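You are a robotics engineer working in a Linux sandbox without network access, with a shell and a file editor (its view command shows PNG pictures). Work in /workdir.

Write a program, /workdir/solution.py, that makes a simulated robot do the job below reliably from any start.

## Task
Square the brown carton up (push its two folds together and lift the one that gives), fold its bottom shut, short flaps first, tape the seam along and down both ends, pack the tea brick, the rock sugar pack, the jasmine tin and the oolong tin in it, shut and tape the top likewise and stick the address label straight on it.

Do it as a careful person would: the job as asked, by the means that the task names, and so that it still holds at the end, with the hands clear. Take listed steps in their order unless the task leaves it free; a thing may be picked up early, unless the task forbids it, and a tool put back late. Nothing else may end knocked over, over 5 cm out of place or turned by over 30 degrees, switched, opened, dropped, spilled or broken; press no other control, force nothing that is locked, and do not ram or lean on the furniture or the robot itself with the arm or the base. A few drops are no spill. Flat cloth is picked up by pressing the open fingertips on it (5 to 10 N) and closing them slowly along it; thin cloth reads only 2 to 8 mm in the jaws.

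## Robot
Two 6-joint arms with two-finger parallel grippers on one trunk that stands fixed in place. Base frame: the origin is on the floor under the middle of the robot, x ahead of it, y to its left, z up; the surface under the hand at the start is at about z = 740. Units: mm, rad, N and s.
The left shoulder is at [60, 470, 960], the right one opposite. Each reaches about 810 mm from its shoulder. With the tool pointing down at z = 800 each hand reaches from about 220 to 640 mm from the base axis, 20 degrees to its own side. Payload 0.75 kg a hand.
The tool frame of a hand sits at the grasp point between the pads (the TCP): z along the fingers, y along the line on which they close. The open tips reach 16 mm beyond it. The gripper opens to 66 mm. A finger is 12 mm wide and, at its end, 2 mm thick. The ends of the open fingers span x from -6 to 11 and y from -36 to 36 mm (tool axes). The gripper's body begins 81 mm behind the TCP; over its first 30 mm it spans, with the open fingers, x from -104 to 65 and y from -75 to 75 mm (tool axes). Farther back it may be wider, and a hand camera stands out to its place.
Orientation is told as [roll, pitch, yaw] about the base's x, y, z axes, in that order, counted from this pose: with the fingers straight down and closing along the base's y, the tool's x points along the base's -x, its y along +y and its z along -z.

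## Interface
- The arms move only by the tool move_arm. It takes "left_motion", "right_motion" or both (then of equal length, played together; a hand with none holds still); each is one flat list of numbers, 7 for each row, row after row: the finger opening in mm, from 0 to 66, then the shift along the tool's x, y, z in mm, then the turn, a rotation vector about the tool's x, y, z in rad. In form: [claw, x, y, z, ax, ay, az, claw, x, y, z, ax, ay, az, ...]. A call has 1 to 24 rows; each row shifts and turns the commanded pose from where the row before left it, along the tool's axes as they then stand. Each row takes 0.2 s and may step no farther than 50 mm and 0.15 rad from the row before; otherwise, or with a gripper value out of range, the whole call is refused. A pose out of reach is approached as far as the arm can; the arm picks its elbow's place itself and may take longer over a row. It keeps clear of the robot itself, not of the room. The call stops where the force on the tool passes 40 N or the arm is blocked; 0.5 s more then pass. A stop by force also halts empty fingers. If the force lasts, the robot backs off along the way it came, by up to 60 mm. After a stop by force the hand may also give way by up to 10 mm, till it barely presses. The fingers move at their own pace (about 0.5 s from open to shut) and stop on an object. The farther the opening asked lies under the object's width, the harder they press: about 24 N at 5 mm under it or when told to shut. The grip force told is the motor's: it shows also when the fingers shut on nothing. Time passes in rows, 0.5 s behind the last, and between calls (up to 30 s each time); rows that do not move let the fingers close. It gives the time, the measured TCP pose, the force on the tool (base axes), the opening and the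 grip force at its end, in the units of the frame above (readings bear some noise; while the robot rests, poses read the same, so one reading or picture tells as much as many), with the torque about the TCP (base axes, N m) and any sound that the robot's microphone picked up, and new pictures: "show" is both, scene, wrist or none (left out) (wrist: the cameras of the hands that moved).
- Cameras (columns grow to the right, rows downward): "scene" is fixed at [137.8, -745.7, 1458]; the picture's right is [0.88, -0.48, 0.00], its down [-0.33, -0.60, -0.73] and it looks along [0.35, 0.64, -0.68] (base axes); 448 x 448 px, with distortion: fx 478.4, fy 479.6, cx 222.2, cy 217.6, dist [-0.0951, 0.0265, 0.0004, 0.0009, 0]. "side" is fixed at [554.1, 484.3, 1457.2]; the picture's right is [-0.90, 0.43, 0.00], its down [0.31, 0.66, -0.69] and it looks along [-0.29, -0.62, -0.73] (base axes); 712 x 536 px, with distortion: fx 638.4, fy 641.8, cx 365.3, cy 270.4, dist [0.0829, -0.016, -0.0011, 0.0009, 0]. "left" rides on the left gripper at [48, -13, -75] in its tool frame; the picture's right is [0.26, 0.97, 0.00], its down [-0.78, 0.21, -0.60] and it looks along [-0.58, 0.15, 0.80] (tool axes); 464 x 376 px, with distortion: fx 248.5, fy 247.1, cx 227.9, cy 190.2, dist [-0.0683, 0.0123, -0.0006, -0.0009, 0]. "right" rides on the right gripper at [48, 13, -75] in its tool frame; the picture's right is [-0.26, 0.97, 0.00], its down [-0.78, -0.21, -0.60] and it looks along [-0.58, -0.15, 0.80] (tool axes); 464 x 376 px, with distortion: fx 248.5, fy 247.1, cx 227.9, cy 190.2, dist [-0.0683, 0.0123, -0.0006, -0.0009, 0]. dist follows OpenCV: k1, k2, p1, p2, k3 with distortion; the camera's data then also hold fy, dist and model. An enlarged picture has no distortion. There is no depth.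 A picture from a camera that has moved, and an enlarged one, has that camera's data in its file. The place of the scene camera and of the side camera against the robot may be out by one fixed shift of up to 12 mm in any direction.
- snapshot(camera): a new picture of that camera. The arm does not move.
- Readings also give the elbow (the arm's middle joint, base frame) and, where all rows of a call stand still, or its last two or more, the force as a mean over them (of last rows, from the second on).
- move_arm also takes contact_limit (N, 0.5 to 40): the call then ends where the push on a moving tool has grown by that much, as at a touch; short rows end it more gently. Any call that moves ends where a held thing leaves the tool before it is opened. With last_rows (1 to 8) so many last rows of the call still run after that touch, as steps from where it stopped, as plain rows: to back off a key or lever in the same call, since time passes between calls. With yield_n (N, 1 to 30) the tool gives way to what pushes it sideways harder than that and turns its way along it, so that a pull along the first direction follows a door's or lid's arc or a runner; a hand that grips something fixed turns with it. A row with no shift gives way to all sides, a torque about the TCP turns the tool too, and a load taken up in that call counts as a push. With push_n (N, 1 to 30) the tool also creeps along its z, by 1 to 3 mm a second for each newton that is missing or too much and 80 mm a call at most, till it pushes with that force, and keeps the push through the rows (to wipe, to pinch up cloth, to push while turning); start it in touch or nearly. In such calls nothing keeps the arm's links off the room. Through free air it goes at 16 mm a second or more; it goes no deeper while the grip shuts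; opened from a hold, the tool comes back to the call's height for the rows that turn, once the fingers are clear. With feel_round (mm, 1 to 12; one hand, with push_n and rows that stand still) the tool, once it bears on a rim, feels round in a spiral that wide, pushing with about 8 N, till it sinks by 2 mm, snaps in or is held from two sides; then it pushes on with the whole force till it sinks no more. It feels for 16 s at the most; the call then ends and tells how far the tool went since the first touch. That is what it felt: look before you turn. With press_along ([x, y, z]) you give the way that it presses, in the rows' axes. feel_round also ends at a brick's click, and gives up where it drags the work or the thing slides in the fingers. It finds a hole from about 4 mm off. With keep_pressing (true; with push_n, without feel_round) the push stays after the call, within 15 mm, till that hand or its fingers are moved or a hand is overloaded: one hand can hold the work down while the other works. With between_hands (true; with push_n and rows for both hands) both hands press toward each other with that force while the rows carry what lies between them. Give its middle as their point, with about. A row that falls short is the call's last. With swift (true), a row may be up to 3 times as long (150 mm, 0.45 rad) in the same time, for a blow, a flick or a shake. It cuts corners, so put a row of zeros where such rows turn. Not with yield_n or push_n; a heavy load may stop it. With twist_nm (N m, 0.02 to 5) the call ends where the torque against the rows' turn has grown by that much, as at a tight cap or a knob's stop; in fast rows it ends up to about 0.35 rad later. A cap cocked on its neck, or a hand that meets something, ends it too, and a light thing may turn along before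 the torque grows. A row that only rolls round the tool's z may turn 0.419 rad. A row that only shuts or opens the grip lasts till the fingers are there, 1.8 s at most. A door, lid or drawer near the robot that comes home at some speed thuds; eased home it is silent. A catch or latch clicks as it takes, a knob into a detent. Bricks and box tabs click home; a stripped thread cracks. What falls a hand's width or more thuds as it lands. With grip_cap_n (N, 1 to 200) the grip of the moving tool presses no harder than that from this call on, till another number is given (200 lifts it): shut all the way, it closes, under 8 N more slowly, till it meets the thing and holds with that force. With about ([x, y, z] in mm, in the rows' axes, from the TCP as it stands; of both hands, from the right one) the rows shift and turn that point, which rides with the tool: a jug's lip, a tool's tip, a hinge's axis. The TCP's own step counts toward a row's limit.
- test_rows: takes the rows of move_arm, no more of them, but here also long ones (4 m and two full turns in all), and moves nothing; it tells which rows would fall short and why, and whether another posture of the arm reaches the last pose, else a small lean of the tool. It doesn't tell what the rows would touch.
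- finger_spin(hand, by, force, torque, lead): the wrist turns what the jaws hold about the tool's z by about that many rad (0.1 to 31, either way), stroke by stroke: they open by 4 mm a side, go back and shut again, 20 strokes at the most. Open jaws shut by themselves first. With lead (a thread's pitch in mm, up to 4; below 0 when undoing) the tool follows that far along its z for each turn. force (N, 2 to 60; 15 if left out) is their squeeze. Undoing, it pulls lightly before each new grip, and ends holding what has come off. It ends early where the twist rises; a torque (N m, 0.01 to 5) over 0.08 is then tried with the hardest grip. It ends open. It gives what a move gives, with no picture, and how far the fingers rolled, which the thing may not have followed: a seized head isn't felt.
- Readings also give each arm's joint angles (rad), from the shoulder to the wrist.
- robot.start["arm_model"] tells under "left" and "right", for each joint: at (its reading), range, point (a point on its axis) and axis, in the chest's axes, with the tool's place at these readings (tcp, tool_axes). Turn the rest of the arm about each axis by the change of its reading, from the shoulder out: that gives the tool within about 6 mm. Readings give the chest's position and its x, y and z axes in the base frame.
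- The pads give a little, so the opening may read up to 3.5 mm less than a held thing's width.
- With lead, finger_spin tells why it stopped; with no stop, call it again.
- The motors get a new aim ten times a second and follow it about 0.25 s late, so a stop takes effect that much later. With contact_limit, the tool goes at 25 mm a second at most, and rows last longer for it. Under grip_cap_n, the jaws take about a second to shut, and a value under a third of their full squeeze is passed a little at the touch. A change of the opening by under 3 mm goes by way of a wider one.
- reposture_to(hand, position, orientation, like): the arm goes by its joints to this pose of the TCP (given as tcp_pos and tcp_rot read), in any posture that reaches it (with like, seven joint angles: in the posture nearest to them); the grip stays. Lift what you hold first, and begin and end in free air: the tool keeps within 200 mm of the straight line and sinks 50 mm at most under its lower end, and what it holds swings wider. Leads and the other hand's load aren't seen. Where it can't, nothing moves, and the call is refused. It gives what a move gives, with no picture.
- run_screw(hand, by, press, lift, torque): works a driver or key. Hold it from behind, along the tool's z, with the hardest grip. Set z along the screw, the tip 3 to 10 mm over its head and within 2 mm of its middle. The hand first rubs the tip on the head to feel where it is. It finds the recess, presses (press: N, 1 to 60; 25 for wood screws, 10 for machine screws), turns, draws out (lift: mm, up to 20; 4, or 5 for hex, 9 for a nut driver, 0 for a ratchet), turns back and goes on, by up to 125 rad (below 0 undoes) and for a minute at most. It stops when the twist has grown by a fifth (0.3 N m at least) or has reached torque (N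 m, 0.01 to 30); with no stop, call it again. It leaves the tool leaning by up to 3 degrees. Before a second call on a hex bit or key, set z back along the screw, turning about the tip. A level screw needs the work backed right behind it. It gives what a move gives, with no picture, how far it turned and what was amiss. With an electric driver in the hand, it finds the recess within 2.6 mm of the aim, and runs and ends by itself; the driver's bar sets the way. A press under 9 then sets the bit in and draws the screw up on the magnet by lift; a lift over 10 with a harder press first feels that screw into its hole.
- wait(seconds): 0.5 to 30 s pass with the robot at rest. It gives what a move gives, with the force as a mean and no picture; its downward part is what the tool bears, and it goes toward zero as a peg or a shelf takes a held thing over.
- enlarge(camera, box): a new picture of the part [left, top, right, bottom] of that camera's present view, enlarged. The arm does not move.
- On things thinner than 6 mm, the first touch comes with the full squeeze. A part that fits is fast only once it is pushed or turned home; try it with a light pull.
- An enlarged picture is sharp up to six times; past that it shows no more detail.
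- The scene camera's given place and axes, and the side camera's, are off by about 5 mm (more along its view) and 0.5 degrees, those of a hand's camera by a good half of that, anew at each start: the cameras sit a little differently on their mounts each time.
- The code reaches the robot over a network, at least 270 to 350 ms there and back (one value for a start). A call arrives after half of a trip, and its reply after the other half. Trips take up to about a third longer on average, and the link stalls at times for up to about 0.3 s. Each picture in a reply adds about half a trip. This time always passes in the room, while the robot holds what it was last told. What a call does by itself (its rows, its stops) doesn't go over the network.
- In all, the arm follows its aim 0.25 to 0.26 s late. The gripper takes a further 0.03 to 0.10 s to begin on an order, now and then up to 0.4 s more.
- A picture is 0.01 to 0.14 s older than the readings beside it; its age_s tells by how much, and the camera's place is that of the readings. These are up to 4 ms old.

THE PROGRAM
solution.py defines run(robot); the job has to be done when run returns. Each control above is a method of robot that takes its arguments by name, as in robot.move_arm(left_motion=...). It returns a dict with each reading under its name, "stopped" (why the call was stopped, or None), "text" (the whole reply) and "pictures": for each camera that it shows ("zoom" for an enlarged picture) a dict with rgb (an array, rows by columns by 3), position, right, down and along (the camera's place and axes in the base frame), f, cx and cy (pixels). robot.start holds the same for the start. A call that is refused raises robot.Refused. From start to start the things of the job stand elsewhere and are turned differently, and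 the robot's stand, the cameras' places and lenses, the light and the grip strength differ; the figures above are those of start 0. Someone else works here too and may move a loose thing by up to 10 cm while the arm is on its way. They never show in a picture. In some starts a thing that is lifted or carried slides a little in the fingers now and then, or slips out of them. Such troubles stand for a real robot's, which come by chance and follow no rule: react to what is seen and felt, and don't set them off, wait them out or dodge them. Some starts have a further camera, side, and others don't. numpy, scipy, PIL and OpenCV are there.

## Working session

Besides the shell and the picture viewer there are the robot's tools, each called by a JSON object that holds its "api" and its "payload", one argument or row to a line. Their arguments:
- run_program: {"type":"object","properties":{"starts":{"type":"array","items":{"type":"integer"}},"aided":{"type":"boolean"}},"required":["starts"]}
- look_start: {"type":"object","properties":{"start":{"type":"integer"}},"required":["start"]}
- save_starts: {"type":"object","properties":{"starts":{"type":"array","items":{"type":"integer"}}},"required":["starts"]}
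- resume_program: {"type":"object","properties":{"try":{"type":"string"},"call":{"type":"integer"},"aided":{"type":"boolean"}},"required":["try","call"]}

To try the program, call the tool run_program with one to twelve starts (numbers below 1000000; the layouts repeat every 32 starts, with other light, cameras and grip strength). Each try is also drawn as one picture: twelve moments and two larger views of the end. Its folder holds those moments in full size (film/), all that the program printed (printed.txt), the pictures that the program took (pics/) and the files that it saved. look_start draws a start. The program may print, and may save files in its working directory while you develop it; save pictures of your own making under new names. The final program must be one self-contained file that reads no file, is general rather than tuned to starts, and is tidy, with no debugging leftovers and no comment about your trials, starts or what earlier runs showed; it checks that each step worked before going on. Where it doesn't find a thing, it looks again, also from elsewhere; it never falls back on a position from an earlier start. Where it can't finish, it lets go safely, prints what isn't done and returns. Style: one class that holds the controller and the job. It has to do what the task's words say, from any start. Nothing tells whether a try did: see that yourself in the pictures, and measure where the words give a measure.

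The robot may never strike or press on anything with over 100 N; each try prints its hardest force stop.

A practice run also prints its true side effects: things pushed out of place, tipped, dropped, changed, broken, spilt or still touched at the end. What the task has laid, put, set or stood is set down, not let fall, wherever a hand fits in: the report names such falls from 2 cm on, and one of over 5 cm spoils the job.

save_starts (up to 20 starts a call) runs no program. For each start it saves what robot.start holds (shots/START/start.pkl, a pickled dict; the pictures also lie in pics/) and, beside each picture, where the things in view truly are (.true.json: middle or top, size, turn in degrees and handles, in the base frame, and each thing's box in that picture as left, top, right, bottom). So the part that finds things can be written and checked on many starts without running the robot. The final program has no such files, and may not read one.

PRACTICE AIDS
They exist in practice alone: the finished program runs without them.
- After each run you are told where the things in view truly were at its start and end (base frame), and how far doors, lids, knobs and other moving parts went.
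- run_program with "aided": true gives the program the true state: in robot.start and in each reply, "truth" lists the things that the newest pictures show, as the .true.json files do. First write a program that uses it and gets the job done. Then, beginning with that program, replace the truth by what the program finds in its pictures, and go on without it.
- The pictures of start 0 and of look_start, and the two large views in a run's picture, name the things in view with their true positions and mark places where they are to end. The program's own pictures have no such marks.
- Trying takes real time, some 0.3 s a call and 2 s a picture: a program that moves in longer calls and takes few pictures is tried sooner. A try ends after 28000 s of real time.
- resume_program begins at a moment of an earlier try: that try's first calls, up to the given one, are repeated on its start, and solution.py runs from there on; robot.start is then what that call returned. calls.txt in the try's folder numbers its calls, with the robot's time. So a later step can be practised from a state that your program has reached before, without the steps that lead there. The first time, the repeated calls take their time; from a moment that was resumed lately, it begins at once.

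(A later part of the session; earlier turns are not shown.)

{"api": "resume_program", "payload": {
  "try": "070_start20",
  "call": 32,
  "aided": true
}}

```text
start 20: the program ran to its end; ended at 120 s after 5 calls; force stops 0; side effects: none; picture: runs/071_start20/film.png
truly, at the start (base frame, mm): tea brick middle [459.0, 28.0, 753.0], turned 38.0 degrees; brown carton inside top [494.0, -162.0, 823.0], turned -119.0 degrees; rock sugar pack middle [338.0, 165.0, 758.0], turned -128.0 degrees; jasmine tin middle [342.0, -2.0, 760.0], turned -118.0 degrees; oolong tin middle [432.0, 221.0, 760.0], turned 81.0 degrees; address label middle [606.0, 90.0, 815.0], turned -127.0 degrees; brown carton back bottom flap middle [376.0, -279.0, 751.0], turned to 0.0 degrees (shut 90.0, open 0.0); brown carton front bottom flap middle [453.0, -140.0, 742.0], turned to 0.0 degrees (shut 90.0, open 0.0); brown carton left bottom flap middle [471.0, -115.0, 748.0], turned to 0.0 degrees (shut 90.0, open 0.0); brown carton right bottom flap middle [364.0, -308.0, 745.0], turned to -0.0 degrees (shut 90.0, open 0.0); brown carton back wall middle [456.0, -324.0, 751.0], turned to 178.0 degrees (shut 90.0, open 0.0); brown carton left wall middle [548.0, -157.0, 748.0], turned to 2.0 degrees (shut 90.0, open 0.0); brown carton right wall middle [441.0, -350.0, 745.0], turned to 2.0 degrees (shut 90.0, open 0.0); brown carton back top flap middle [535.0, -368.0, 751.0], turned to 0.0 degrees (shut 90.0, open 0.0); brown carton front top flap middle [613.0, -228.0, 742.0], turned to 0.0 degrees (shut 90.0, open 0.0); brown carton left top flap middle [624.0, -200.0, 748.0], turned to 0.0 degrees (shut 90.0, open 0.0)
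truly, at the end (base frame, mm): brown carton middle [533.0, -184.0, 742.0], turned -119.0 degrees; tea brick middle [459.0, 28.0, 753.0], turned 38.0 degrees; brown carton inside top [494.0, -162.0, 823.0], turned -119.0 degrees; rock sugar pack middle [338.0, 165.0, 758.0], turned -128.0 degrees; jasmine tin middle [342.0, -2.0, 760.0], turned -118.0 degrees; oolong tin middle [432.0, 221.0, 760.0], turned 81.0 degrees; address label middle [606.0, 90.0, 815.0], turned -127.0 degrees; brown carton right bottom flap middle [364.0, -308.0, 745.0], turned to -0.0 degrees (shut 90.0, open 0.0); brown carton back bottom flap middle [376.0, -279.0, 751.0], turned to 0.0 degrees (shut 90.0, open 0.0); brown carton right wall middle [441.0, -350.0, 745.0], turned to 2.0 degrees (shut 90.0, open 0.0); brown carton back wall middle [456.0, -324.0, 751.0], turned to 178.0 degrees (shut 90.0, open 0.0); brown carton right top flap middle [517.0, -392.0, 745.0], turned to -0.0 degrees (shut 90.0, open 0.0); brown carton back top flap middle [535.0, -368.0, 751.0], turned to 0.0 degrees (shut 90.0, open 0.0)
truly, parts that move: brown carton back bottom flap turns from 90 (shut) to 0 (open) degrees: 0 at the start, 0 to 0 on the way, 0 at the end; brown carton front bottom flap turns from 90 (shut) to 0 (open) degrees: 0 at the start, 0 to 0 on the way, 0 at the end; brown carton left bottom flap turns from 90 (shut) to 0 (open) degrees: 0 at the start, 0 to 0 on the way, 0 at the end; brown carton right bottom flap turns from 90 (shut) to 0 (open) degrees: -0 at the start, -0 to -0 on the way, -0 at the end; brown carton back wall turns from 90 (shut) to 0 (open) degrees: 178 at the start, 178 to 178 on the way, 178 at the end; brown carton left wall turns from 90 (shut) to 0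 (open) degrees: 2 at the start, 2 to 2 on the way, 2 at the end; brown carton right wall turns from 90 (shut) to 0 (open) degrees: 2 at the start, 2 to 2 on the way, 2 at the end; brown carton back top flap turns from 90 (shut) to 0 (open) degrees: 0 at the start, 0 to 0 on the way, 0 at the end
~^^^^^^^
  File "solution.py", line 1310, in run
    j.slide_flat(); j.save('slid')
    ~~~~~~~~~~~~^^
  File "solution.py", line 1047, in slide_flat
    ways = {'left': self.pressing_way('left', tracks[:8])}
                    ~~~~~~~~~~~~~~~~~^^^^^^^^^^^^^^^^^^^^
  File "solution.py", line 1034, in pressing_way
    return self.choose(hand, plan, tracks, (0, 20, -20), (25, 35, 45, 52), gap=0, ignore=('table', 'carton', OTHER[hand]))
           ~~~~~~~~~~~^^^^^^^^^^^^^^^^^^^^^^^^^^^^^^^^^^^^^^^^^^^^^^^^^^^^^^^^^^^^^^^^^^^^^^^^^^^^^^^^^^^^^^^^^^^^^^^^^^^^
  File "solution.py", line 739, in choose
    raise Trouble(f'the {hand} hand has no room')
<run_path>.Trouble: the left hand has no room
```

```bash
cd /workdir; ls; wc -l src/*; cat build.sh
```

```text
build.sh
dev
pics
runs
shots
solution.py
src
start0
tmp
  228 src/a_base.py
  324 src/b_vision.py
  443 src/c_control.py
  164 src/d_square.py
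   75 src/e_shut.py
   72 src/z_dev.py
 1306 total
#!/bin/bash
# build.sh [tail.py] : with a tail builds the dev version
cd /workdir
if [ -n "$1" ]; then cat src/[a-x]_*.py src/z_dev.py "$1" > solution.py; else cat src/[a-y]_*.py > solution.py; fi
python3 -c "import ast;ast.parse(open('solution.py').read())"
```

```bash
cd /workdir; cat src/a_base.py
```

```text
"""Makes up a carton, packs it, tapes it and labels it with two arms.

The cameras and the arms are first calibrated against each other on the flat carton. Every later step fits a model of
the thing that it handles to new pictures, acts, and checks the outcome. Lengths are in mm, joint angles in rad and
all other angles in degrees.
"""
from itertools import product
from types import SimpleNamespace

import cv2
import numpy as np
from scipy.optimize import least_squares
from scipy.sparse.csgraph import dijkstra
from scipy.spatial.distance import cdist
from scipy.spatial.transform import Rotation

X, Y, Z = np.eye(3)
TABLE = 740.0
HANDS = ('left', 'right')
OTHER = {'left': 'right', 'right': 'left'}


class Trouble(Exception):
    """A step did not go as it should."""


# ---------------------------------------------------------------------------------------------------------- geometry

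def unit(v):
    return np.asarray(v, float) / np.linalg.norm(v)


def sin(degrees):
    return np.sin(np.radians(degrees))


def cos(degrees):
    return np.cos(np.radians(degrees))


def heading(degrees):
    return np.array([cos(degrees), sin(degrees), 0.0])


def bearing(v):
    return np.degrees(np.arctan2(v[1], v[0]))


def wrap(angle, period=360.0):
    return (angle + period / 2) % period - period / 2


def rotation(vector):
    return Rotation.from_rotvec(vector).as_matrix()


def rotation_vector(matrix):
    return Rotation.from_matrix(matrix).as_rotvec()


def turn(axis, degrees):
    return rotation(unit(axis) * np.radians(degrees))


def spin(axis, radians):
    """Rotation matrices about the coordinate axis with that index, for an array of angles."""
    i, j = (axis + 1) % 3, (axis + 2) % 3
    m = np.zeros(np.shape(radians) + (3, 3))
    m[..., axis, axis] = 1
    m[..., i, i] = m[..., j, j] = np.cos(radians)
    m[..., j, i] = np.sin(radians)
    m[..., i, j] = -m[..., j, i]
    return m


def frame(z, x):
    """Axes with that z, and an x as near to the given one as can be."""
    z = unit(z)
    x = unit(x - z * np.dot(x, z))
    return np.column_stack([x, np.cross(z, x), z])


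def lean(azimuth, tilt, roll=0.0):
    """Tool axes: the fingers point down, tilted toward the azimuth; without a roll they close level."""
    ahead = heading(azimuth)
    return frame(ahead * sin(tilt) - Z * cos(tilt), -ahead * cos(tilt) - Z * sin(tilt)) @ turn(Z, roll)


def by_tip(point, axes, tip=None):
    """The tool pose that puts a point of the hand (the shut fingertips if none is named) at that place."""
    return point - axes @ (TIP if tip is None else tip), axes


def shifted(pose, by):
    return pose[0] + by, pose[1]


def backed(pose, distance):
    return shifted(pose, -pose[1][:, 2] * distance)


def grid(low, high, counts=(2, 2, 2)):
    lines = [np.linspace(a, b, n) for a, b, n in zip(low, high, counts)]
    return np.stack(np.meshgrid(*lines, indexing='ij'), -1).reshape(-1, len(lines))


def drum(x, y, radius, low, high):
    return np.array([heading(a) * radius + [x, y, z] for a in range(0, 360, 18) for z in (low, high)])


def placed(points, place):
    """Points of a thing that stands on the table at (x, y, yaw)."""
    return points @ spin(2, np.radians(place[2])).T + [place[0], place[1], TABLE]


def swept(points, places):
    """Those points for each of many places."""
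    axes = np.swapaxes(spin(2, np.radians(places[:, 2])), 1, 2)
    return points @ axes + np.c_[places[:, :2], np.full(len(places), TABLE)][:, None]


def block(place, low, high):
    """An obstacle: the box between two corners, given in the axes of a thing at that place."""
    low, high = np.array(low, float), np.array(high, float)
    return placed((low + high) / 2, place), turn(Z, place[2]), (high - low) / 2


def distance_to(box, points):
    centre, axes, half = box
    out = np.abs((points - centre) @ axes) - half
    return np.linalg.norm(np.maximum(out, 0), axis=-1) + np.minimum(out.max(-1), 0)


# ---------------------------------------------------------------------------------------------------------- the arms

SHOULDER = {'left': np.array([60.0, 470.0, 960.0]), 'right': np.array([60.0, -470.0, 960.0])}
MIRROR = {'left': np.array([-1.0, 1, 1, -1, 1, -1]), 'right': np.ones(6)}
UPPER_ARM, FOREARM, HAND_LENGTH, ELBOW_OFFSET = 305.85, 300.0, 199.74, 0.196
JOINT_LOW = np.array([-3.054, -1.815, 0.035, -3.054, -1.833, -3.054])
JOINT_HIGH = np.array([3.054, 1.222, 3.107, 3.054, 2.199, 3.054])
ROBOT_BODY = [block((0, 0, 0), (-200, -650, -300), (168, 650, 93))] + [
    block((60, y, 0), (-75, -75, 90), (75, 75, 240)) for y in (-470, 470)]
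JOINT_LEVER = np.array([480.0, 450, 380, 170, 220, 110])        # about how far a joint swings the hand, in mm per rad
STIFFNESS = np.array([78.0, 240, 170, 80, 150, 14])             # of the joints, in N m per rad
FRICTION = np.radians([[0.28, 0.07, 0.33, 0.19, 0.18, 0.4], [0, 1.1, 0.66, 3.2, 0.3, 0]])   # as lag: plain, and by load
SAG = np.radians([0, 2.03, 1.36, 5.8, 2.2, 0])                  # by load
WIDE, START_SAG = 66.0, 9.5
TIP_EDGE = np.array([8.0, 0, 16])                               # of the fingertips, on the camera's side
FLAT_PLACE, WORK_PLACE = np.array([390.0, -250, -84]), np.array([400.0, -170, 110])
DOWN, TIP, NO_LOAD = np.diag([-1.0, 1, -1]), np.array([2.5, 0, 16]), np.zeros((0, 3))
PARKED = {'left': np.array([0.72, -0.11, 1.63, 0.33, 1.12, -1.22]),
          'right': np.array([-0.17, -0.59, 2.1, 0.54, 1.53, -1.25])}
HAND_CAMERA = {hand: (np.array([48.0, 13 * side, -75]), np.array([-0.29, -0.08 * side, 0.95]))
               for hand, side in (('left', -1), ('right', 1))}  # its place, and a ray that passes ahead of the fingers
ARM_SPREAD = np.r_[np.radians([1, 0.6, 0.5, 3, 3, 3]), [10] * 3, [3] * 3, np.radians([0.4] * 3)]
FIXED_SPREAD = np.r_[np.zeros(9), [9] * 3, np.radians([0.6] * 3)]


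def forward(hand, joints):
    """TCP, tool axes, elbow and wrist, for one set of joint angles or an array of them."""
    q = np.moveaxis(joints * MIRROR[hand], -1, 0)
    waist = spin(2, q[0])
    elbow = SHOULDER[hand] + (waist @ spin(1, q[1] + ELBOW_OFFSET))[..., 2] * UPPER_ARM
    forearm = waist @ spin(1, q[1] + q[2])
    wrist = elbow + forearm[..., 2] * FOREARM
    axes = forearm @ spin(2, q[3]) @ spin(1, q[4]) @ spin(2, q[5])
    return wrist + axes[..., 2] * HAND_LENGTH, axes, elbow, wrist


def inverse(hand, position, axes, flipped=False):
    """Joint angles for tool poses, with the elbow up, and how much reach is left."""
    to_wrist = position - axes[..., 2] * HAND_LENGTH - SHOULDER[hand]
    span = np.linalg.norm(to_wrist, axis=-1)
    d = np.minimum(span, UPPER_ARM + FOREARM - 0.05)
    slope = np.arccos(to_wrist[..., 2] / span)
    waist = np.arctan2(to_wrist[..., 1], to_wrist[..., 0])
    shoulder = slope - np.arccos((UPPER_ARM ** 2 + d * d - FOREARM ** 2) / (2 * UPPER_ARM * d)) - ELBOW_OFFSET
    pitch = slope + np.arccos((FOREARM ** 2 + d * d - UPPER_ARM ** 2) / (2 * FOREARM * d))
    m = np.swapaxes(spin(2, waist) @ spin(1, pitch), -1, -2) @ axes
    s = -1 if flipped else 1
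    wrist = (np.arctan2(s * m[..., 1, 2], s * m[..., 0, 2]), s * np.arccos(np.clip(m[..., 2, 2], -1, 1)),
             np.arctan2(s * m[..., 2, 1], -s * m[..., 2, 0]))
    return np.stack([waist, shoulder, pitch - shoulder, *wrist], -1) * MIRROR[hand], UPPER_ARM + FOREARM - span


def hand_points(gap):
    """Points on the fingers, the slide, the two cameras and the motor, in tool axes."""
    fingers = [grid((-3 - 24 * t, gap / 2, 16 - 62 * t), (8 + 11 * t, gap / 2 + 2 + 24 * t, 16 - 62 * t), (2, 2, 1))
               * [1, side, 1] for t in (0, 0.3, 0.65, 1) for side in (-1, 1)]
    return np.vstack(fingers + [grid((-20, -75, -98), (20, 75, -72), (2, 5, 2)),
                                grid((-108, -21, -133), (-65, 21, -93)),
                                grid((62, -24, -92), (62, 24, -72), (1, 2, 2)),
                                grid((-40, -25, -165), (20, 25, -125))])


def arm_spheres(hand, joints, points):
    """Centres and radii that stand for an arm with those points on its tool."""
    tcp, axes, elbow, wrist = forward(hand, joints)
    links = [wrist + axes[..., 2] * 35] + [wrist + (elbow - wrist) * t for t in (0, 0.2, 0.4, 0.6, 0.8, 1)]
    centres = np.concatenate([tcp[..., None, :] + points @ np.swapaxes(axes, -1, -2), np.stack(links, -2)], -2)
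    return centres, np.r_[np.zeros(len(points)), np.full(len(links), 36.0)]


def joint_room(joints):
    """How far the joints are from their limits and the wrist from standing straight."""
    return np.minimum(np.minimum(joints - JOINT_LOW, JOINT_HIGH - joints).min(-1) - 0.1, np.abs(joints[..., 4]) - 0.25)


def gravity_load(hand, joints):
    """A measure of the torque that each joint bears from the arm's own weight."""
    tcp, _, elbow, wrist = forward(hand, joints + np.vstack([np.zeros(6), np.eye(6) * 1e-4]))
    height = (0.5 * tcp + 0.7 * wrist + 0.3 * elbow)[:, 2]
    return (height[1:] - height[0]) * 10


def rows_needed(hand, begin, end):
    positions, axes = forward(hand, np.linspace(begin, end, 13))[:2]
    shifts = np.linalg.norm(np.diff(positions, axis=0), axis=1)
    turns = np.linalg.norm(rotation_vector(np.swapaxes(axes[:-1], 1, 2) @ axes[1:]), axis=1)
    return int(12 * max(shifts.max() / 46, turns.max() / 0.14)) + 1


def spread_out(candidates, count):
    """That many postures that differ as much as can be, in an order with short ways between them."""
    chosen = [np.median(candidates, 0)]
    for _ in range(count):
        chosen.append(candidates[cdist(candidates * JOINT_LEVER, chosen * JOINT_LEVER).min(1).argmax()])
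    return sorted(chosen[1:], key=lambda joints: joints[5])
```

```bash
cd /workdir; cat src/c_control.py
```

```text
# ------------------------------------------------------------------------------------------- the controller and the job

class Packer:
    """Drives both arms through the job. All poses are in the frame that the calibration sets up."""

    def __init__(self, robot):
        self.robot, self.reading = robot, robot.start
        self.arms = {hand: SimpleNamespace(offset=np.zeros(6), shift=np.zeros(3), gap=WIDE, tip=TIP, load=NO_LOAD)
                     for hand in HANDS}
        for hand, arm in self.arms.items():
            self.take_over(hand)
            arm.command = inverse(hand, self.told_pose(hand)[0] + Z * START_SAG, DOWN)[0]
        self.cameras = {name: SimpleNamespace(mount=np.zeros(6), tints=[], first=make_view(picture))
                        for name, picture in robot.start['pictures'].items()}
        self.fixed = [name for name in self.cameras if name not in HANDS]
        self.places, self.obstacles, self.sounds = {}, {}, []
        self.carton = SimpleNamespace(lying=True, sealed=False, shear=0.0, flaps=[0] * 4)
        self.random = np.random.default_rng(0)

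    # ---------------------------------------------------------------------------------------------------- readings

    def told_joints(self, hand):
        return np.delete(self.reading[hand + '_joint angles'], 2)

    def told_pose(self, hand):
        axes = Rotation.from_euler('xyz', self.reading[hand + '_tcp_rot']).as_matrix() @ DOWN
        return np.array(self.reading[hand + '_tcp_pos'], float), axes

    def joints(self, hand):
        return self.told_joints(hand) + self.arms[hand].offset

    def pose_at(self, hand, joints):
        position, axes = forward(hand, joints)[:2]
        return position + self.arms[hand].shift, axes

    def pose(self, hand):
        """Where the tool is."""
        return self.pose_at(hand, self.joints(hand))

    def aim(self, hand):
        """Where the tool is meant to be."""
        return self.pose_at(hand, self.arms[hand].goal)

    def tip(self, hand):
        position, axes = self.pose(hand)
        return position + axes @ self.arms[hand].tip

    def opening(self, hand):
        return self.reading[hand + '_finger_gap']

    def solve(self, hand, position, axes, flipped=None):
        flipped = self.arms[hand].goal[4] < 0 if flipped is None else flipped
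        return inverse(hand, position - self.arms[hand].shift, axes, flipped)

    # ------------------------------------------------------------------------------------------------------ moving

    def take_over(self, hand):
        """Goes on from where the arm stands."""
        arm = self.arms[hand]
        arm.command = arm.ordered = self.told_joints(hand)
        arm.goal, arm.trim, arm.sense, arm.force = self.joints(hand), np.zeros(6), np.zeros(6), np.zeros(3)

    def order(self, hand, joints, force):
        """The joint command under which the soft arm stands at those joints while its tip exerts that force."""
        arm = self.arms[hand]
        position, axes = forward(hand, joints + np.vstack([np.zeros(6), np.eye(6) * 1e-4]))[:2]
        tips = position + axes @ arm.tip
        return joints - arm.offset + arm.trim + (tips[1:] - tips[0]) @ force * 10 / STIFFNESS

    def allow_for_lag(self, hand, joints):
        """The command that brings the joints to those angles against their friction and the arm's weight."""
        arm, load = self.arms[hand], gravity_load(hand, joints)
        arm.sense, arm.ordered = np.clip(arm.sense + (joints - arm.ordered) / 0.003, -1, 1), joints
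        return joints + arm.sense * (FRICTION[0] + FRICTION[1] * np.abs(load)) + SAG * load

    def play(self, tracks, **options):
        """Sends lists of joint commands, one for each hand, split into rows that the robot takes."""
        rows = {hand: [] for hand in tracks}
        for commands in zip(*tracks.values()):
            lines = {hand: (self.arms[hand].command, self.allow_for_lag(hand, q)) for hand, q in zip(tracks, commands)}
            count = max(rows_needed(hand, *line) for hand, line in lines.items())
            for hand, line in lines.items():
                positions, axes = forward(hand, np.linspace(*line, count + 1))[:2]
                rows[hand] += [[self.arms[hand].gap, *((positions[k + 1] - positions[k]) @ axes[k]),
                                *rotation_vector(axes[k].T @ axes[k + 1])] for k in range(count)]
                self.arms[hand].command = line[1]
        total, show = max(map(len, rows.values())), options.pop('show', 'none')
        for first in range(0, total, 24):
            motions = {hand + '_motion': np.ravel(own[first:first + 24]).tolist() for hand, own in rows.items()}
            self.reading = self.robot.move_arm(**motions, **options, show=show if first + 24 >= total else 'none')
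            lines = self.reading['text'].split('\n')
            self.sounds += [line for line in lines if 'heard' in line]
            stop = self.reading['stopped'] or next((line for line in lines if 'short' in line), None)
            if stop:
                for hand in tracks:
                    self.take_over(hand)
                raise Trouble(f'the arm stopped: {stop}')

    def move(self, ways, step=40, **options):
        """Takes each hand on straight lines through its poses, with rows of that many mm.

        A pose may carry a third item, the force to exert there; without it the force stays as it is.
        """
        state = {hand: (self.arms[hand].goal, self.arms[hand].force) for hand in ways}
        tracks = {hand: [] for hand in ways}
        for targets in zip(*ways.values()):
            legs, count = {}, 1
            for hand, (position, axes, *force) in zip(ways, targets):
                here = self.pose_at(hand, state[hand][0])
                push = force[0] - state[hand][1] if force else np.zeros(3)
                legs[hand] = here, position - here[0], rotation_vector(here[1].T @ axes), push
                length = max(np.linalg.norm(v) * scale for v, scale in zip(legs[hand][1:], (1, 150, 2.5)))
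                count = max(count, int(np.ceil(length / step)))
            t = np.arange(1, count + 1)[:, None] / count
            for hand, (here, shift, twist, push) in legs.items():
                joints, slack = self.solve(hand, here[0] + t * shift, here[1] @ rotation(t * twist))
                if slack.min() < 0 or (joints < JOINT_LOW).any() or (joints > JOINT_HIGH).any():
                    raise Trouble(f'a pose is out of the {hand} arm\'s reach')
                forces = state[hand][1] + t * push
                tracks[hand] += [self.order(hand, q, force) for q, force in zip(joints, forces)]
                state[hand] = joints[-1], forces[-1]
        for hand in ways:
            self.arms[hand].goal, self.arms[hand].force = state[hand]
        self.play(tracks, **options)

    def go(self, hand, *poses, **options):
        self.move({hand: poses}, **options)

    def shift(self, hand, by, **options):
        self.go(hand, shifted(self.aim(hand), by), **options)

    def grip(self, hand, gap, **options):
        self.arms[hand].gap = gap
        self.play({hand: [self.arms[hand].ordered]}, **options)
        return self.opening(hand)

    def settle(self, *hands, within=2.0):
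        """Trims the commands of hands until they stand where they are meant to."""
        for _ in range(4):
            tracks = {}
            for hand in hands:
                arm, (position, axes), aim = self.arms[hand], self.pose(hand), self.aim(hand)
                error = np.linalg.norm(position - aim[0] + (axes - aim[1]) @ arm.tip)
                if error > 22:
                    raise Trouble(f'the {hand} hand is held up')
                if error > within:
                    arm.trim = np.clip(arm.trim + arm.goal - self.joints(hand), -0.06, 0.06)
                    tracks[hand] = [self.order(hand, arm.goal, arm.force)]
            if not tracks:
                return
            self.play(tracks)

    # ---------------------------------------------------------------------------------------------------- planning

    def spheres(self, hand, joints, gap=None):
        arm = self.arms[hand]
        centres, radii = arm_spheres(hand, joints, np.vstack([hand_points(arm.gap if gap is None else gap), arm.load]))
        return centres + arm.shift, radii

    def clearance(self, hand, joints, gap=None, ignore=()):
        """For each set of joint angles, the arm's least distance from the room, the robot and the things."""
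        centres, radii = self.spheres(hand, joints, gap)
        boxes = ROBOT_BODY + [box for name, own in self.obstacles.items() if name not in ignore for box in own]
        distances = [distance_to(box, centres) for box in boxes]
        if 'table' not in ignore:
            distances.append(centres[..., 2] - TABLE)
        if OTHER[hand] not in ignore:
            others, sizes = self.spheres(OTHER[hand], self.arms[OTHER[hand]].goal)
            distances.append((cdist(centres.reshape(-1, 3), others) - sizes - 15).min(1).reshape(centres.shape[:-1]))
        return (np.min(distances, 0) - radii).min(-1)

    def room(self, hand, poses, flipped=None, **options):
        """For each pose, the least of its clearance and of what is left of the arm's reach and joint travel."""
        joints, slack = self.solve(hand, *(np.array([pose[k] for pose in poses]) for k in (0, 1)), flipped)
        return np.min([self.clearance(hand, joints, **options), slack * 2 - 10, joint_room(joints) * 200], 0)

    def choose(self, hand, make, *choices, enough=20, least=0, **options):
        """The poses that make gives for the choices with enough room, or else the most; earlier choices are preferred."""
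        ranks = list(product(*(range(len(values)) for values in choices)))
        plans = [make(*(values[k] for values, k in zip(choices, rank))) for rank in ranks]
        room = self.room(hand, [pose for plan in plans for pose in plan], **options).reshape(len(plans), -1).min(1)
        best = (np.minimum(room, enough) - np.sum(ranks, 1) * 0.7).argmax()
        self.left_room = room[best]
        if room[best] < least:
            raise Trouble(f'the {hand} hand has no room')
        return plans[best]

    def route(self, hand, goal, margin):
        """Joint waypoints from the arm's goal to a new one that keep the margin, as far as the two ends allow."""
        ends = np.array([self.arms[hand].goal, goal])
        at_ends = self.clearance(hand, ends)

        def clear(joints):
            away = np.linalg.norm((joints[:, None] - ends) * JOINT_LEVER, axis=2)
            return self.clearance(hand, joints) >= np.minimum((at_ends - 3 + away * 0.12).min(1), margin)

        def passable(a, b):
            return clear(np.linspace(a, b, int(np.linalg.norm((b - a) * JOINT_LEVER) / 18) + 3)).all()

        if passable(*ends):
            return [goal]
        nodes = list(ends)
        for position, axes in (self.pose_at(hand, q) for q in ends):
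            home = unit((SHOULDER[hand] - position) * [1, 1, 0])
            steps = grid((0, 0, 0), (180, 140, 200), (4, 3, 3))[1:] @ [Z, -axes[:, 2], home]
            nodes += list(self.solve(hand, position + steps, axes)[0])
        mixed = ends[0] + self.random.random((400, 6)) * (ends[1] - ends[0])
        nodes = np.vstack([nodes, mixed + self.random.normal((0, -0.3, 0, 0, 0, 0), 0.35, (400, 6))])
        usable = (joint_room(nodes) > 0) & (nodes[:, 4] * goal[4] > 0) & clear(nodes)
        nodes = np.vstack([ends, nodes[2:][usable[2:]]])
        costs, checked = cdist(nodes * JOINT_LEVER, nodes * JOINT_LEVER) + 60, set()
        for _ in range(600):
            before = dijkstra(costs ** 1.3, indices=1, return_predecessors=True)[1]
            if before[0] < 0:
                break
            path = [0]
            while path[-1] != 1:
                path.append(before[path[-1]])
            for edge in zip(path, path[1:]):
                if edge not in checked and not passable(*nodes[list(edge)]):
                    costs[edge] = costs[edge[::-1]] = np.inf
                    break
                checked.add(edge)
            else:
                return list(nodes[path[1:]])
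        raise Trouble(f'there is no free way for the {hand} arm')

    def travel(self, hand, goal, gap=None, margin=40, **options):
        """Takes a hand through free air to a pose, or to a set of joint angles."""
        arm = self.arms[hand]
        if isinstance(goal, tuple):
            goal, slack = self.solve(hand, *goal)
            if slack < 0 or joint_room(goal) < -0.04:
                raise Trouble(f'a pose is out of the {hand} arm\'s reach')
        arm.gap = arm.gap if gap is None else gap
        way = self.route(hand, goal, margin)
        arm.goal, arm.trim, arm.force = goal, np.zeros(6), np.zeros(3)
        self.play({hand: [q - arm.offset for q in way + [goal]]}, **options)

    # ----------------------------------------------------------------------------------------------------- looking

    def camera_pose(self, view, offset, shift, mount):
        """Where a picture was taken from, given the errors of the arm's readings and of the camera's mount."""
        told = true = self.cameras[view.camera].first.told
        if view.camera in HANDS:
            position, axes = forward(view.camera, view.joints + offset)[:2]
            told, true = ((p + a @ HAND_CAMERA[view.camera][0], a) for p, a in (view.tool, (position + shift, axes)))
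        position, axes = nudged(true, mount)
        change = axes @ told[1].T
        return position + change @ (view.told[0] - told[0]), change @ view.told[1]

    def locate(self, view):
        arm = self.arms.get(view.camera, SimpleNamespace(offset=0, shift=0))
        view.pose = self.camera_pose(view, arm.offset, arm.shift, self.cameras[view.camera].mount)

    def view(self, name, picture):
        view, camera = make_view(picture), self.cameras[name]
        view.camera = name
        if name in HANDS:
            view.joints, view.tool = self.told_joints(name), self.told_pose(name)
        self.locate(view)
        tint = table_tint(view) if len(camera.tints) < 9 else None
        camera.tints += [] if tint is None else [tint]
        view.masks = colour_masks(view.rgb, np.median(camera.tints or [PLAIN_TINT], 0))
        return view

    def snap(self, *names):
        return [self.view(name, self.robot.snapshot(camera=name)['pictures'][name]) for name in names]

    def viewpoints(self, hand, target, distances, tilts, margin=50):
        """Joint angles at which a hand's camera has the target in view ahead of the fingers."""
        ray = frame(HAND_CAMERA[hand][1], X)
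        poses = []
        for tilt in tilts:
            for azimuth in range(0, 360, 30):
                along = heading(azimuth) * sin(tilt) - Z * cos(tilt)
                for roll in range(0, 360, 30):
                    axes = frame(along, heading(azimuth + 180)) @ turn(Z, roll) @ ray.T
                    poses += [(target - along * d - axes @ HAND_CAMERA[hand][0], axes) for d in distances]
        joints, slack = self.solve(hand, *map(np.array, zip(*poses)))
        joints = joints[(slack > 35) & (joint_room(joints) > 0.2)]
        return joints[self.clearance(hand, joints) > margin] if len(joints) else joints

    def look_from(self, hand, goal):
        self.travel(hand, goal, WIDE, show='wrist')
        return self.view(hand, self.reading['pictures'][hand])

    def look_at(self, hand, target, distances=(260, 340, 420), tilts=(15, 30, 45)):
        """A picture of the target from the nearest good viewpoint."""
        joints = self.viewpoints(hand, target, distances, tilts)
        if not len(joints):
            raise Trouble(f'the {hand} camera cannot be brought to bear')
        return self.look_from(hand, joints[np.linalg.norm((joints - self.arms[hand].goal) * JOINT_LEVER, axis=1).argmin()])

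    def park(self, *hands):
        for hand in hands or HANDS:
            self.travel(hand, PARKED[hand], WIDE)

    # ------------------------------------------------------------------------------------------------- calibration

    def adjust(self, views, place, reaches):
        """Fits the errors of both arms and of all cameras, and the flat carton's place, to the carton's outline."""
        names = list(self.cameras)
        spread = np.concatenate([(50, 50, 10)] + [ARM_SPREAD if name in HANDS else FIXED_SPREAD for name in names])
        values = np.zeros(len(spread))

        def errors_of(name, scaled):
            first = 3 + 15 * names.index(name)
            return np.split((scaled * spread)[first:first + 15], [6, 9])

        def carton(scaled):
            return [placed(part, place + (scaled * spread)[:3]) for part in flat_shape()]

        def errors(scaled):
            corners = np.vstack(carton(scaled))
            return np.concatenate([misses(edges, corners, self.camera_pose(edges.view, *errors_of(edges.view.camera,
                                   scaled))) * edges.scale * 0.5 for edges in matches] + [scaled])

        for reach in reaches:
            matches = [match(view, carton(values), reach) for view in views]
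            result = least_squares(errors, values, loss='soft_l1', max_nfev=12)
            values = result.x
            for name in names:
                offset, shift, self.cameras[name].mount = errors_of(name, values)
                if name in HANDS:
                    self.arms[name].goal = self.arms[name].goal + offset - self.arms[name].offset
                    self.arms[name].offset, self.arms[name].shift = offset, shift
            for view in views:
                self.locate(view)
        corners = np.vstack(carton(values))
        agreeing = [(np.abs(misses(edges, corners)) < 2.5).sum() / max(1, len(edges.edges)) for edges in matches]
        return place + (values * spread)[:3], np.array(agreeing)

    def calibrate(self):
        """Looks at the flat carton from many postures to learn how far the arms and cameras are from their readings."""
        self.obstacles = {'unseen': [block((0, 0, 0), (150, -900, 0), (900, 900, 110)),
                                     block((0, 0, 0), (540, -900, 0), (900, 900, 450))]}
        self.park()
        views = self.snap(*self.cameras)
        place = find_flat([view for view in views if view.camera in self.fixed])
        for hand in HANDS:
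            candidates = self.viewpoints(hand, placed(np.zeros(3), place), (300, 380, 460), (10, 25, 40, 52), 40)
            for joints in spread_out(candidates, 9):
                views.append(self.look_from(hand, joints))
            self.park(hand)
        for view in views:
            if view.camera in HANDS:
                sight(view, [placed(part, place) for part in flat_shape()])
        place, agreeing = self.adjust(views, place, (8, 4, 2.5))
        if np.sort(agreeing)[2] < 0.7:
            raise Trouble('the pictures of the carton do not agree')
        self.note_flat(place)
        return views

    # ------------------------------------------------------------------------------------------------- the things

    def note(self, name, place):
        self.places[name] = np.array(place, float)
        self.obstacles[name] = [block(place, *corners) for corners in MODELS[name].boxes]

    def spots(self, name, low, high, pitch=16):
        """Places between two corners of the table where a thing may stand, clear of the other things."""
        points = grid((*low, TABLE + 10), (*high, TABLE + 10), (*((np.array(high) - low) // pitch + 1).astype(int), 1))
        for box in (box for other, own in self.obstacles.items() if other not in (name, 'unseen') for box in own):
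            points = points[distance_to(box, points) > 8]
        return np.vstack([np.c_[points[:, :2], np.full(len(points), yaw)] for yaw in MODELS[name].yaws])

    def note_flat(self, place):
        self.places['carton'] = place
        self.obstacles['carton'] = [block(place, (-190, -131, 0), (190, 131, 14))]

    def carton_parts(self, shear, flaps):
        """The squared carton's panels about its place. Its x points left, its y toward the robot."""
        parts = tube_shape(flaps, [90 * self.carton.sealed] * 4, shear)
        parts = [part @ turn(X, -90 * self.carton.lying).T for part in parts]
        return [part - Z * np.vstack(parts)[:, 2].min() for part in parts]

    def note_carton(self, place, **state):
        vars(self.carton).update(state)
        corners = np.vstack(self.carton_parts(self.carton.shear, self.carton.flaps))
        self.places['carton'] = np.array([*place[:2], wrap(place[2])])
        self.obstacles['carton'] = [block(place, corners.min(0), corners.max(0))]

    def fit_carton(self, views, loose=6):
        """Fits the carton, with flaps that many degrees uncertain: place, shear and flap angles, and the agreement."""
        def shape(values):
            return [placed(part, values) for part in self.carton_parts(values[3], values[4:])]

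        known = self.places['carton']
        points = np.vstack([part[::2] * 0.8 + part.mean(0) * 0.2 for part in self.carton_parts(self.carton.shear, self.carton.flaps)])
        sought = search(views, 'card', points, places_near(known, 120, 30, (17, 17, 7)))[0]
        fits = [fit(views, shape, np.r_[place, self.carton.shear, self.carton.flaps], (20, 20, 8, 5) + (loose,) * 4,
                    outside=('table', 'white', 'dark')) for place in (known, sought)]
        return max(fits, key=lambda result: result[1])

    def see_carton(self, hands=HANDS, loose=6):
        """Finds the squared carton anew with the fixed cameras and those hands' cameras."""
        if hands:
            self.park(*hands)
        views = self.snap(*hands, *self.fixed)
        values, agreeing = self.fit_carton(views, loose)
        self.seen = views, values, agreeing
        if agreeing < 0.3:
            raise Trouble('the carton does not look as it should')
        self.note_carton(values[:3], shear=values[3], flaps=values[4:])

    def on_carton(self, point, axes, force=(0, 0, 0), tip=None):
        """A pose with its force, all given in the carton's axes."""
        place, shear = self.places['carton'], self.carton.shear
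        point = np.array([point[0] + point[1] * sin(shear), point[1] * cos(shear), point[2]])
        return *by_tip(placed(point, place), turn(Z, place[2]) @ axes, tip), turn(Z, place[2]) @ force

    def seek(self, name, views=()):
        """Finds a thing on the table, in the pictures at hand or else in new ones from one place after another."""
        low, high = REGIONS.get(name, REGIONS['goods'])
        views, stands = list(views), grid((*low, TABLE), (*high, TABLE), (5, 7, 1))[[17, 12, 22, 15, 19, 8, 26]]
        for stand in stands:
            place = find(views, name, self.spots(name, low, high)) if views else None
            if place is not None:
                return self.note(name, place)
            hand = 'left' if stand[1] > -100 else 'right'
            self.park(OTHER[hand])
            views = views[-4:] + [self.look_at(hand, stand, (340, 420, 500))]
        raise Trouble(f'the {name} is not to be seen')

    def survey(self):
        """Calibrates, and finds the things on the table and the table's front edge."""
        views = self.calibrate()
        views.append(self.look_at('left', np.array([420, 130, TABLE]), (380, 440), (0, 15)))
        views.append(self.look_at('right', np.array([420, -540, TABLE]), (380, 440), (0, 15)))
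        for name in MODELS:
            self.seek(name, views)
        del self.obstacles['unseen']
        points = grid((150, -650, TABLE), (330, 350, TABLE), (37, 40, 1)).reshape(37, 40, 3)
        shown = sum(sample(view.masks['table'], project(view, points)) for view in views).sum(1)
        self.edge = points[np.argmax(shown > shown.max() / 2), 0, 0]

    def free_around(self, points, ignore=('carton',)):
        """For each set of points, its least distance from the things on the table."""
        boxes = [box for name, own in self.obstacles.items() if name not in ignore for box in own]
        return np.min([distance_to(box, points).min(-1) for box in boxes], 0)
```

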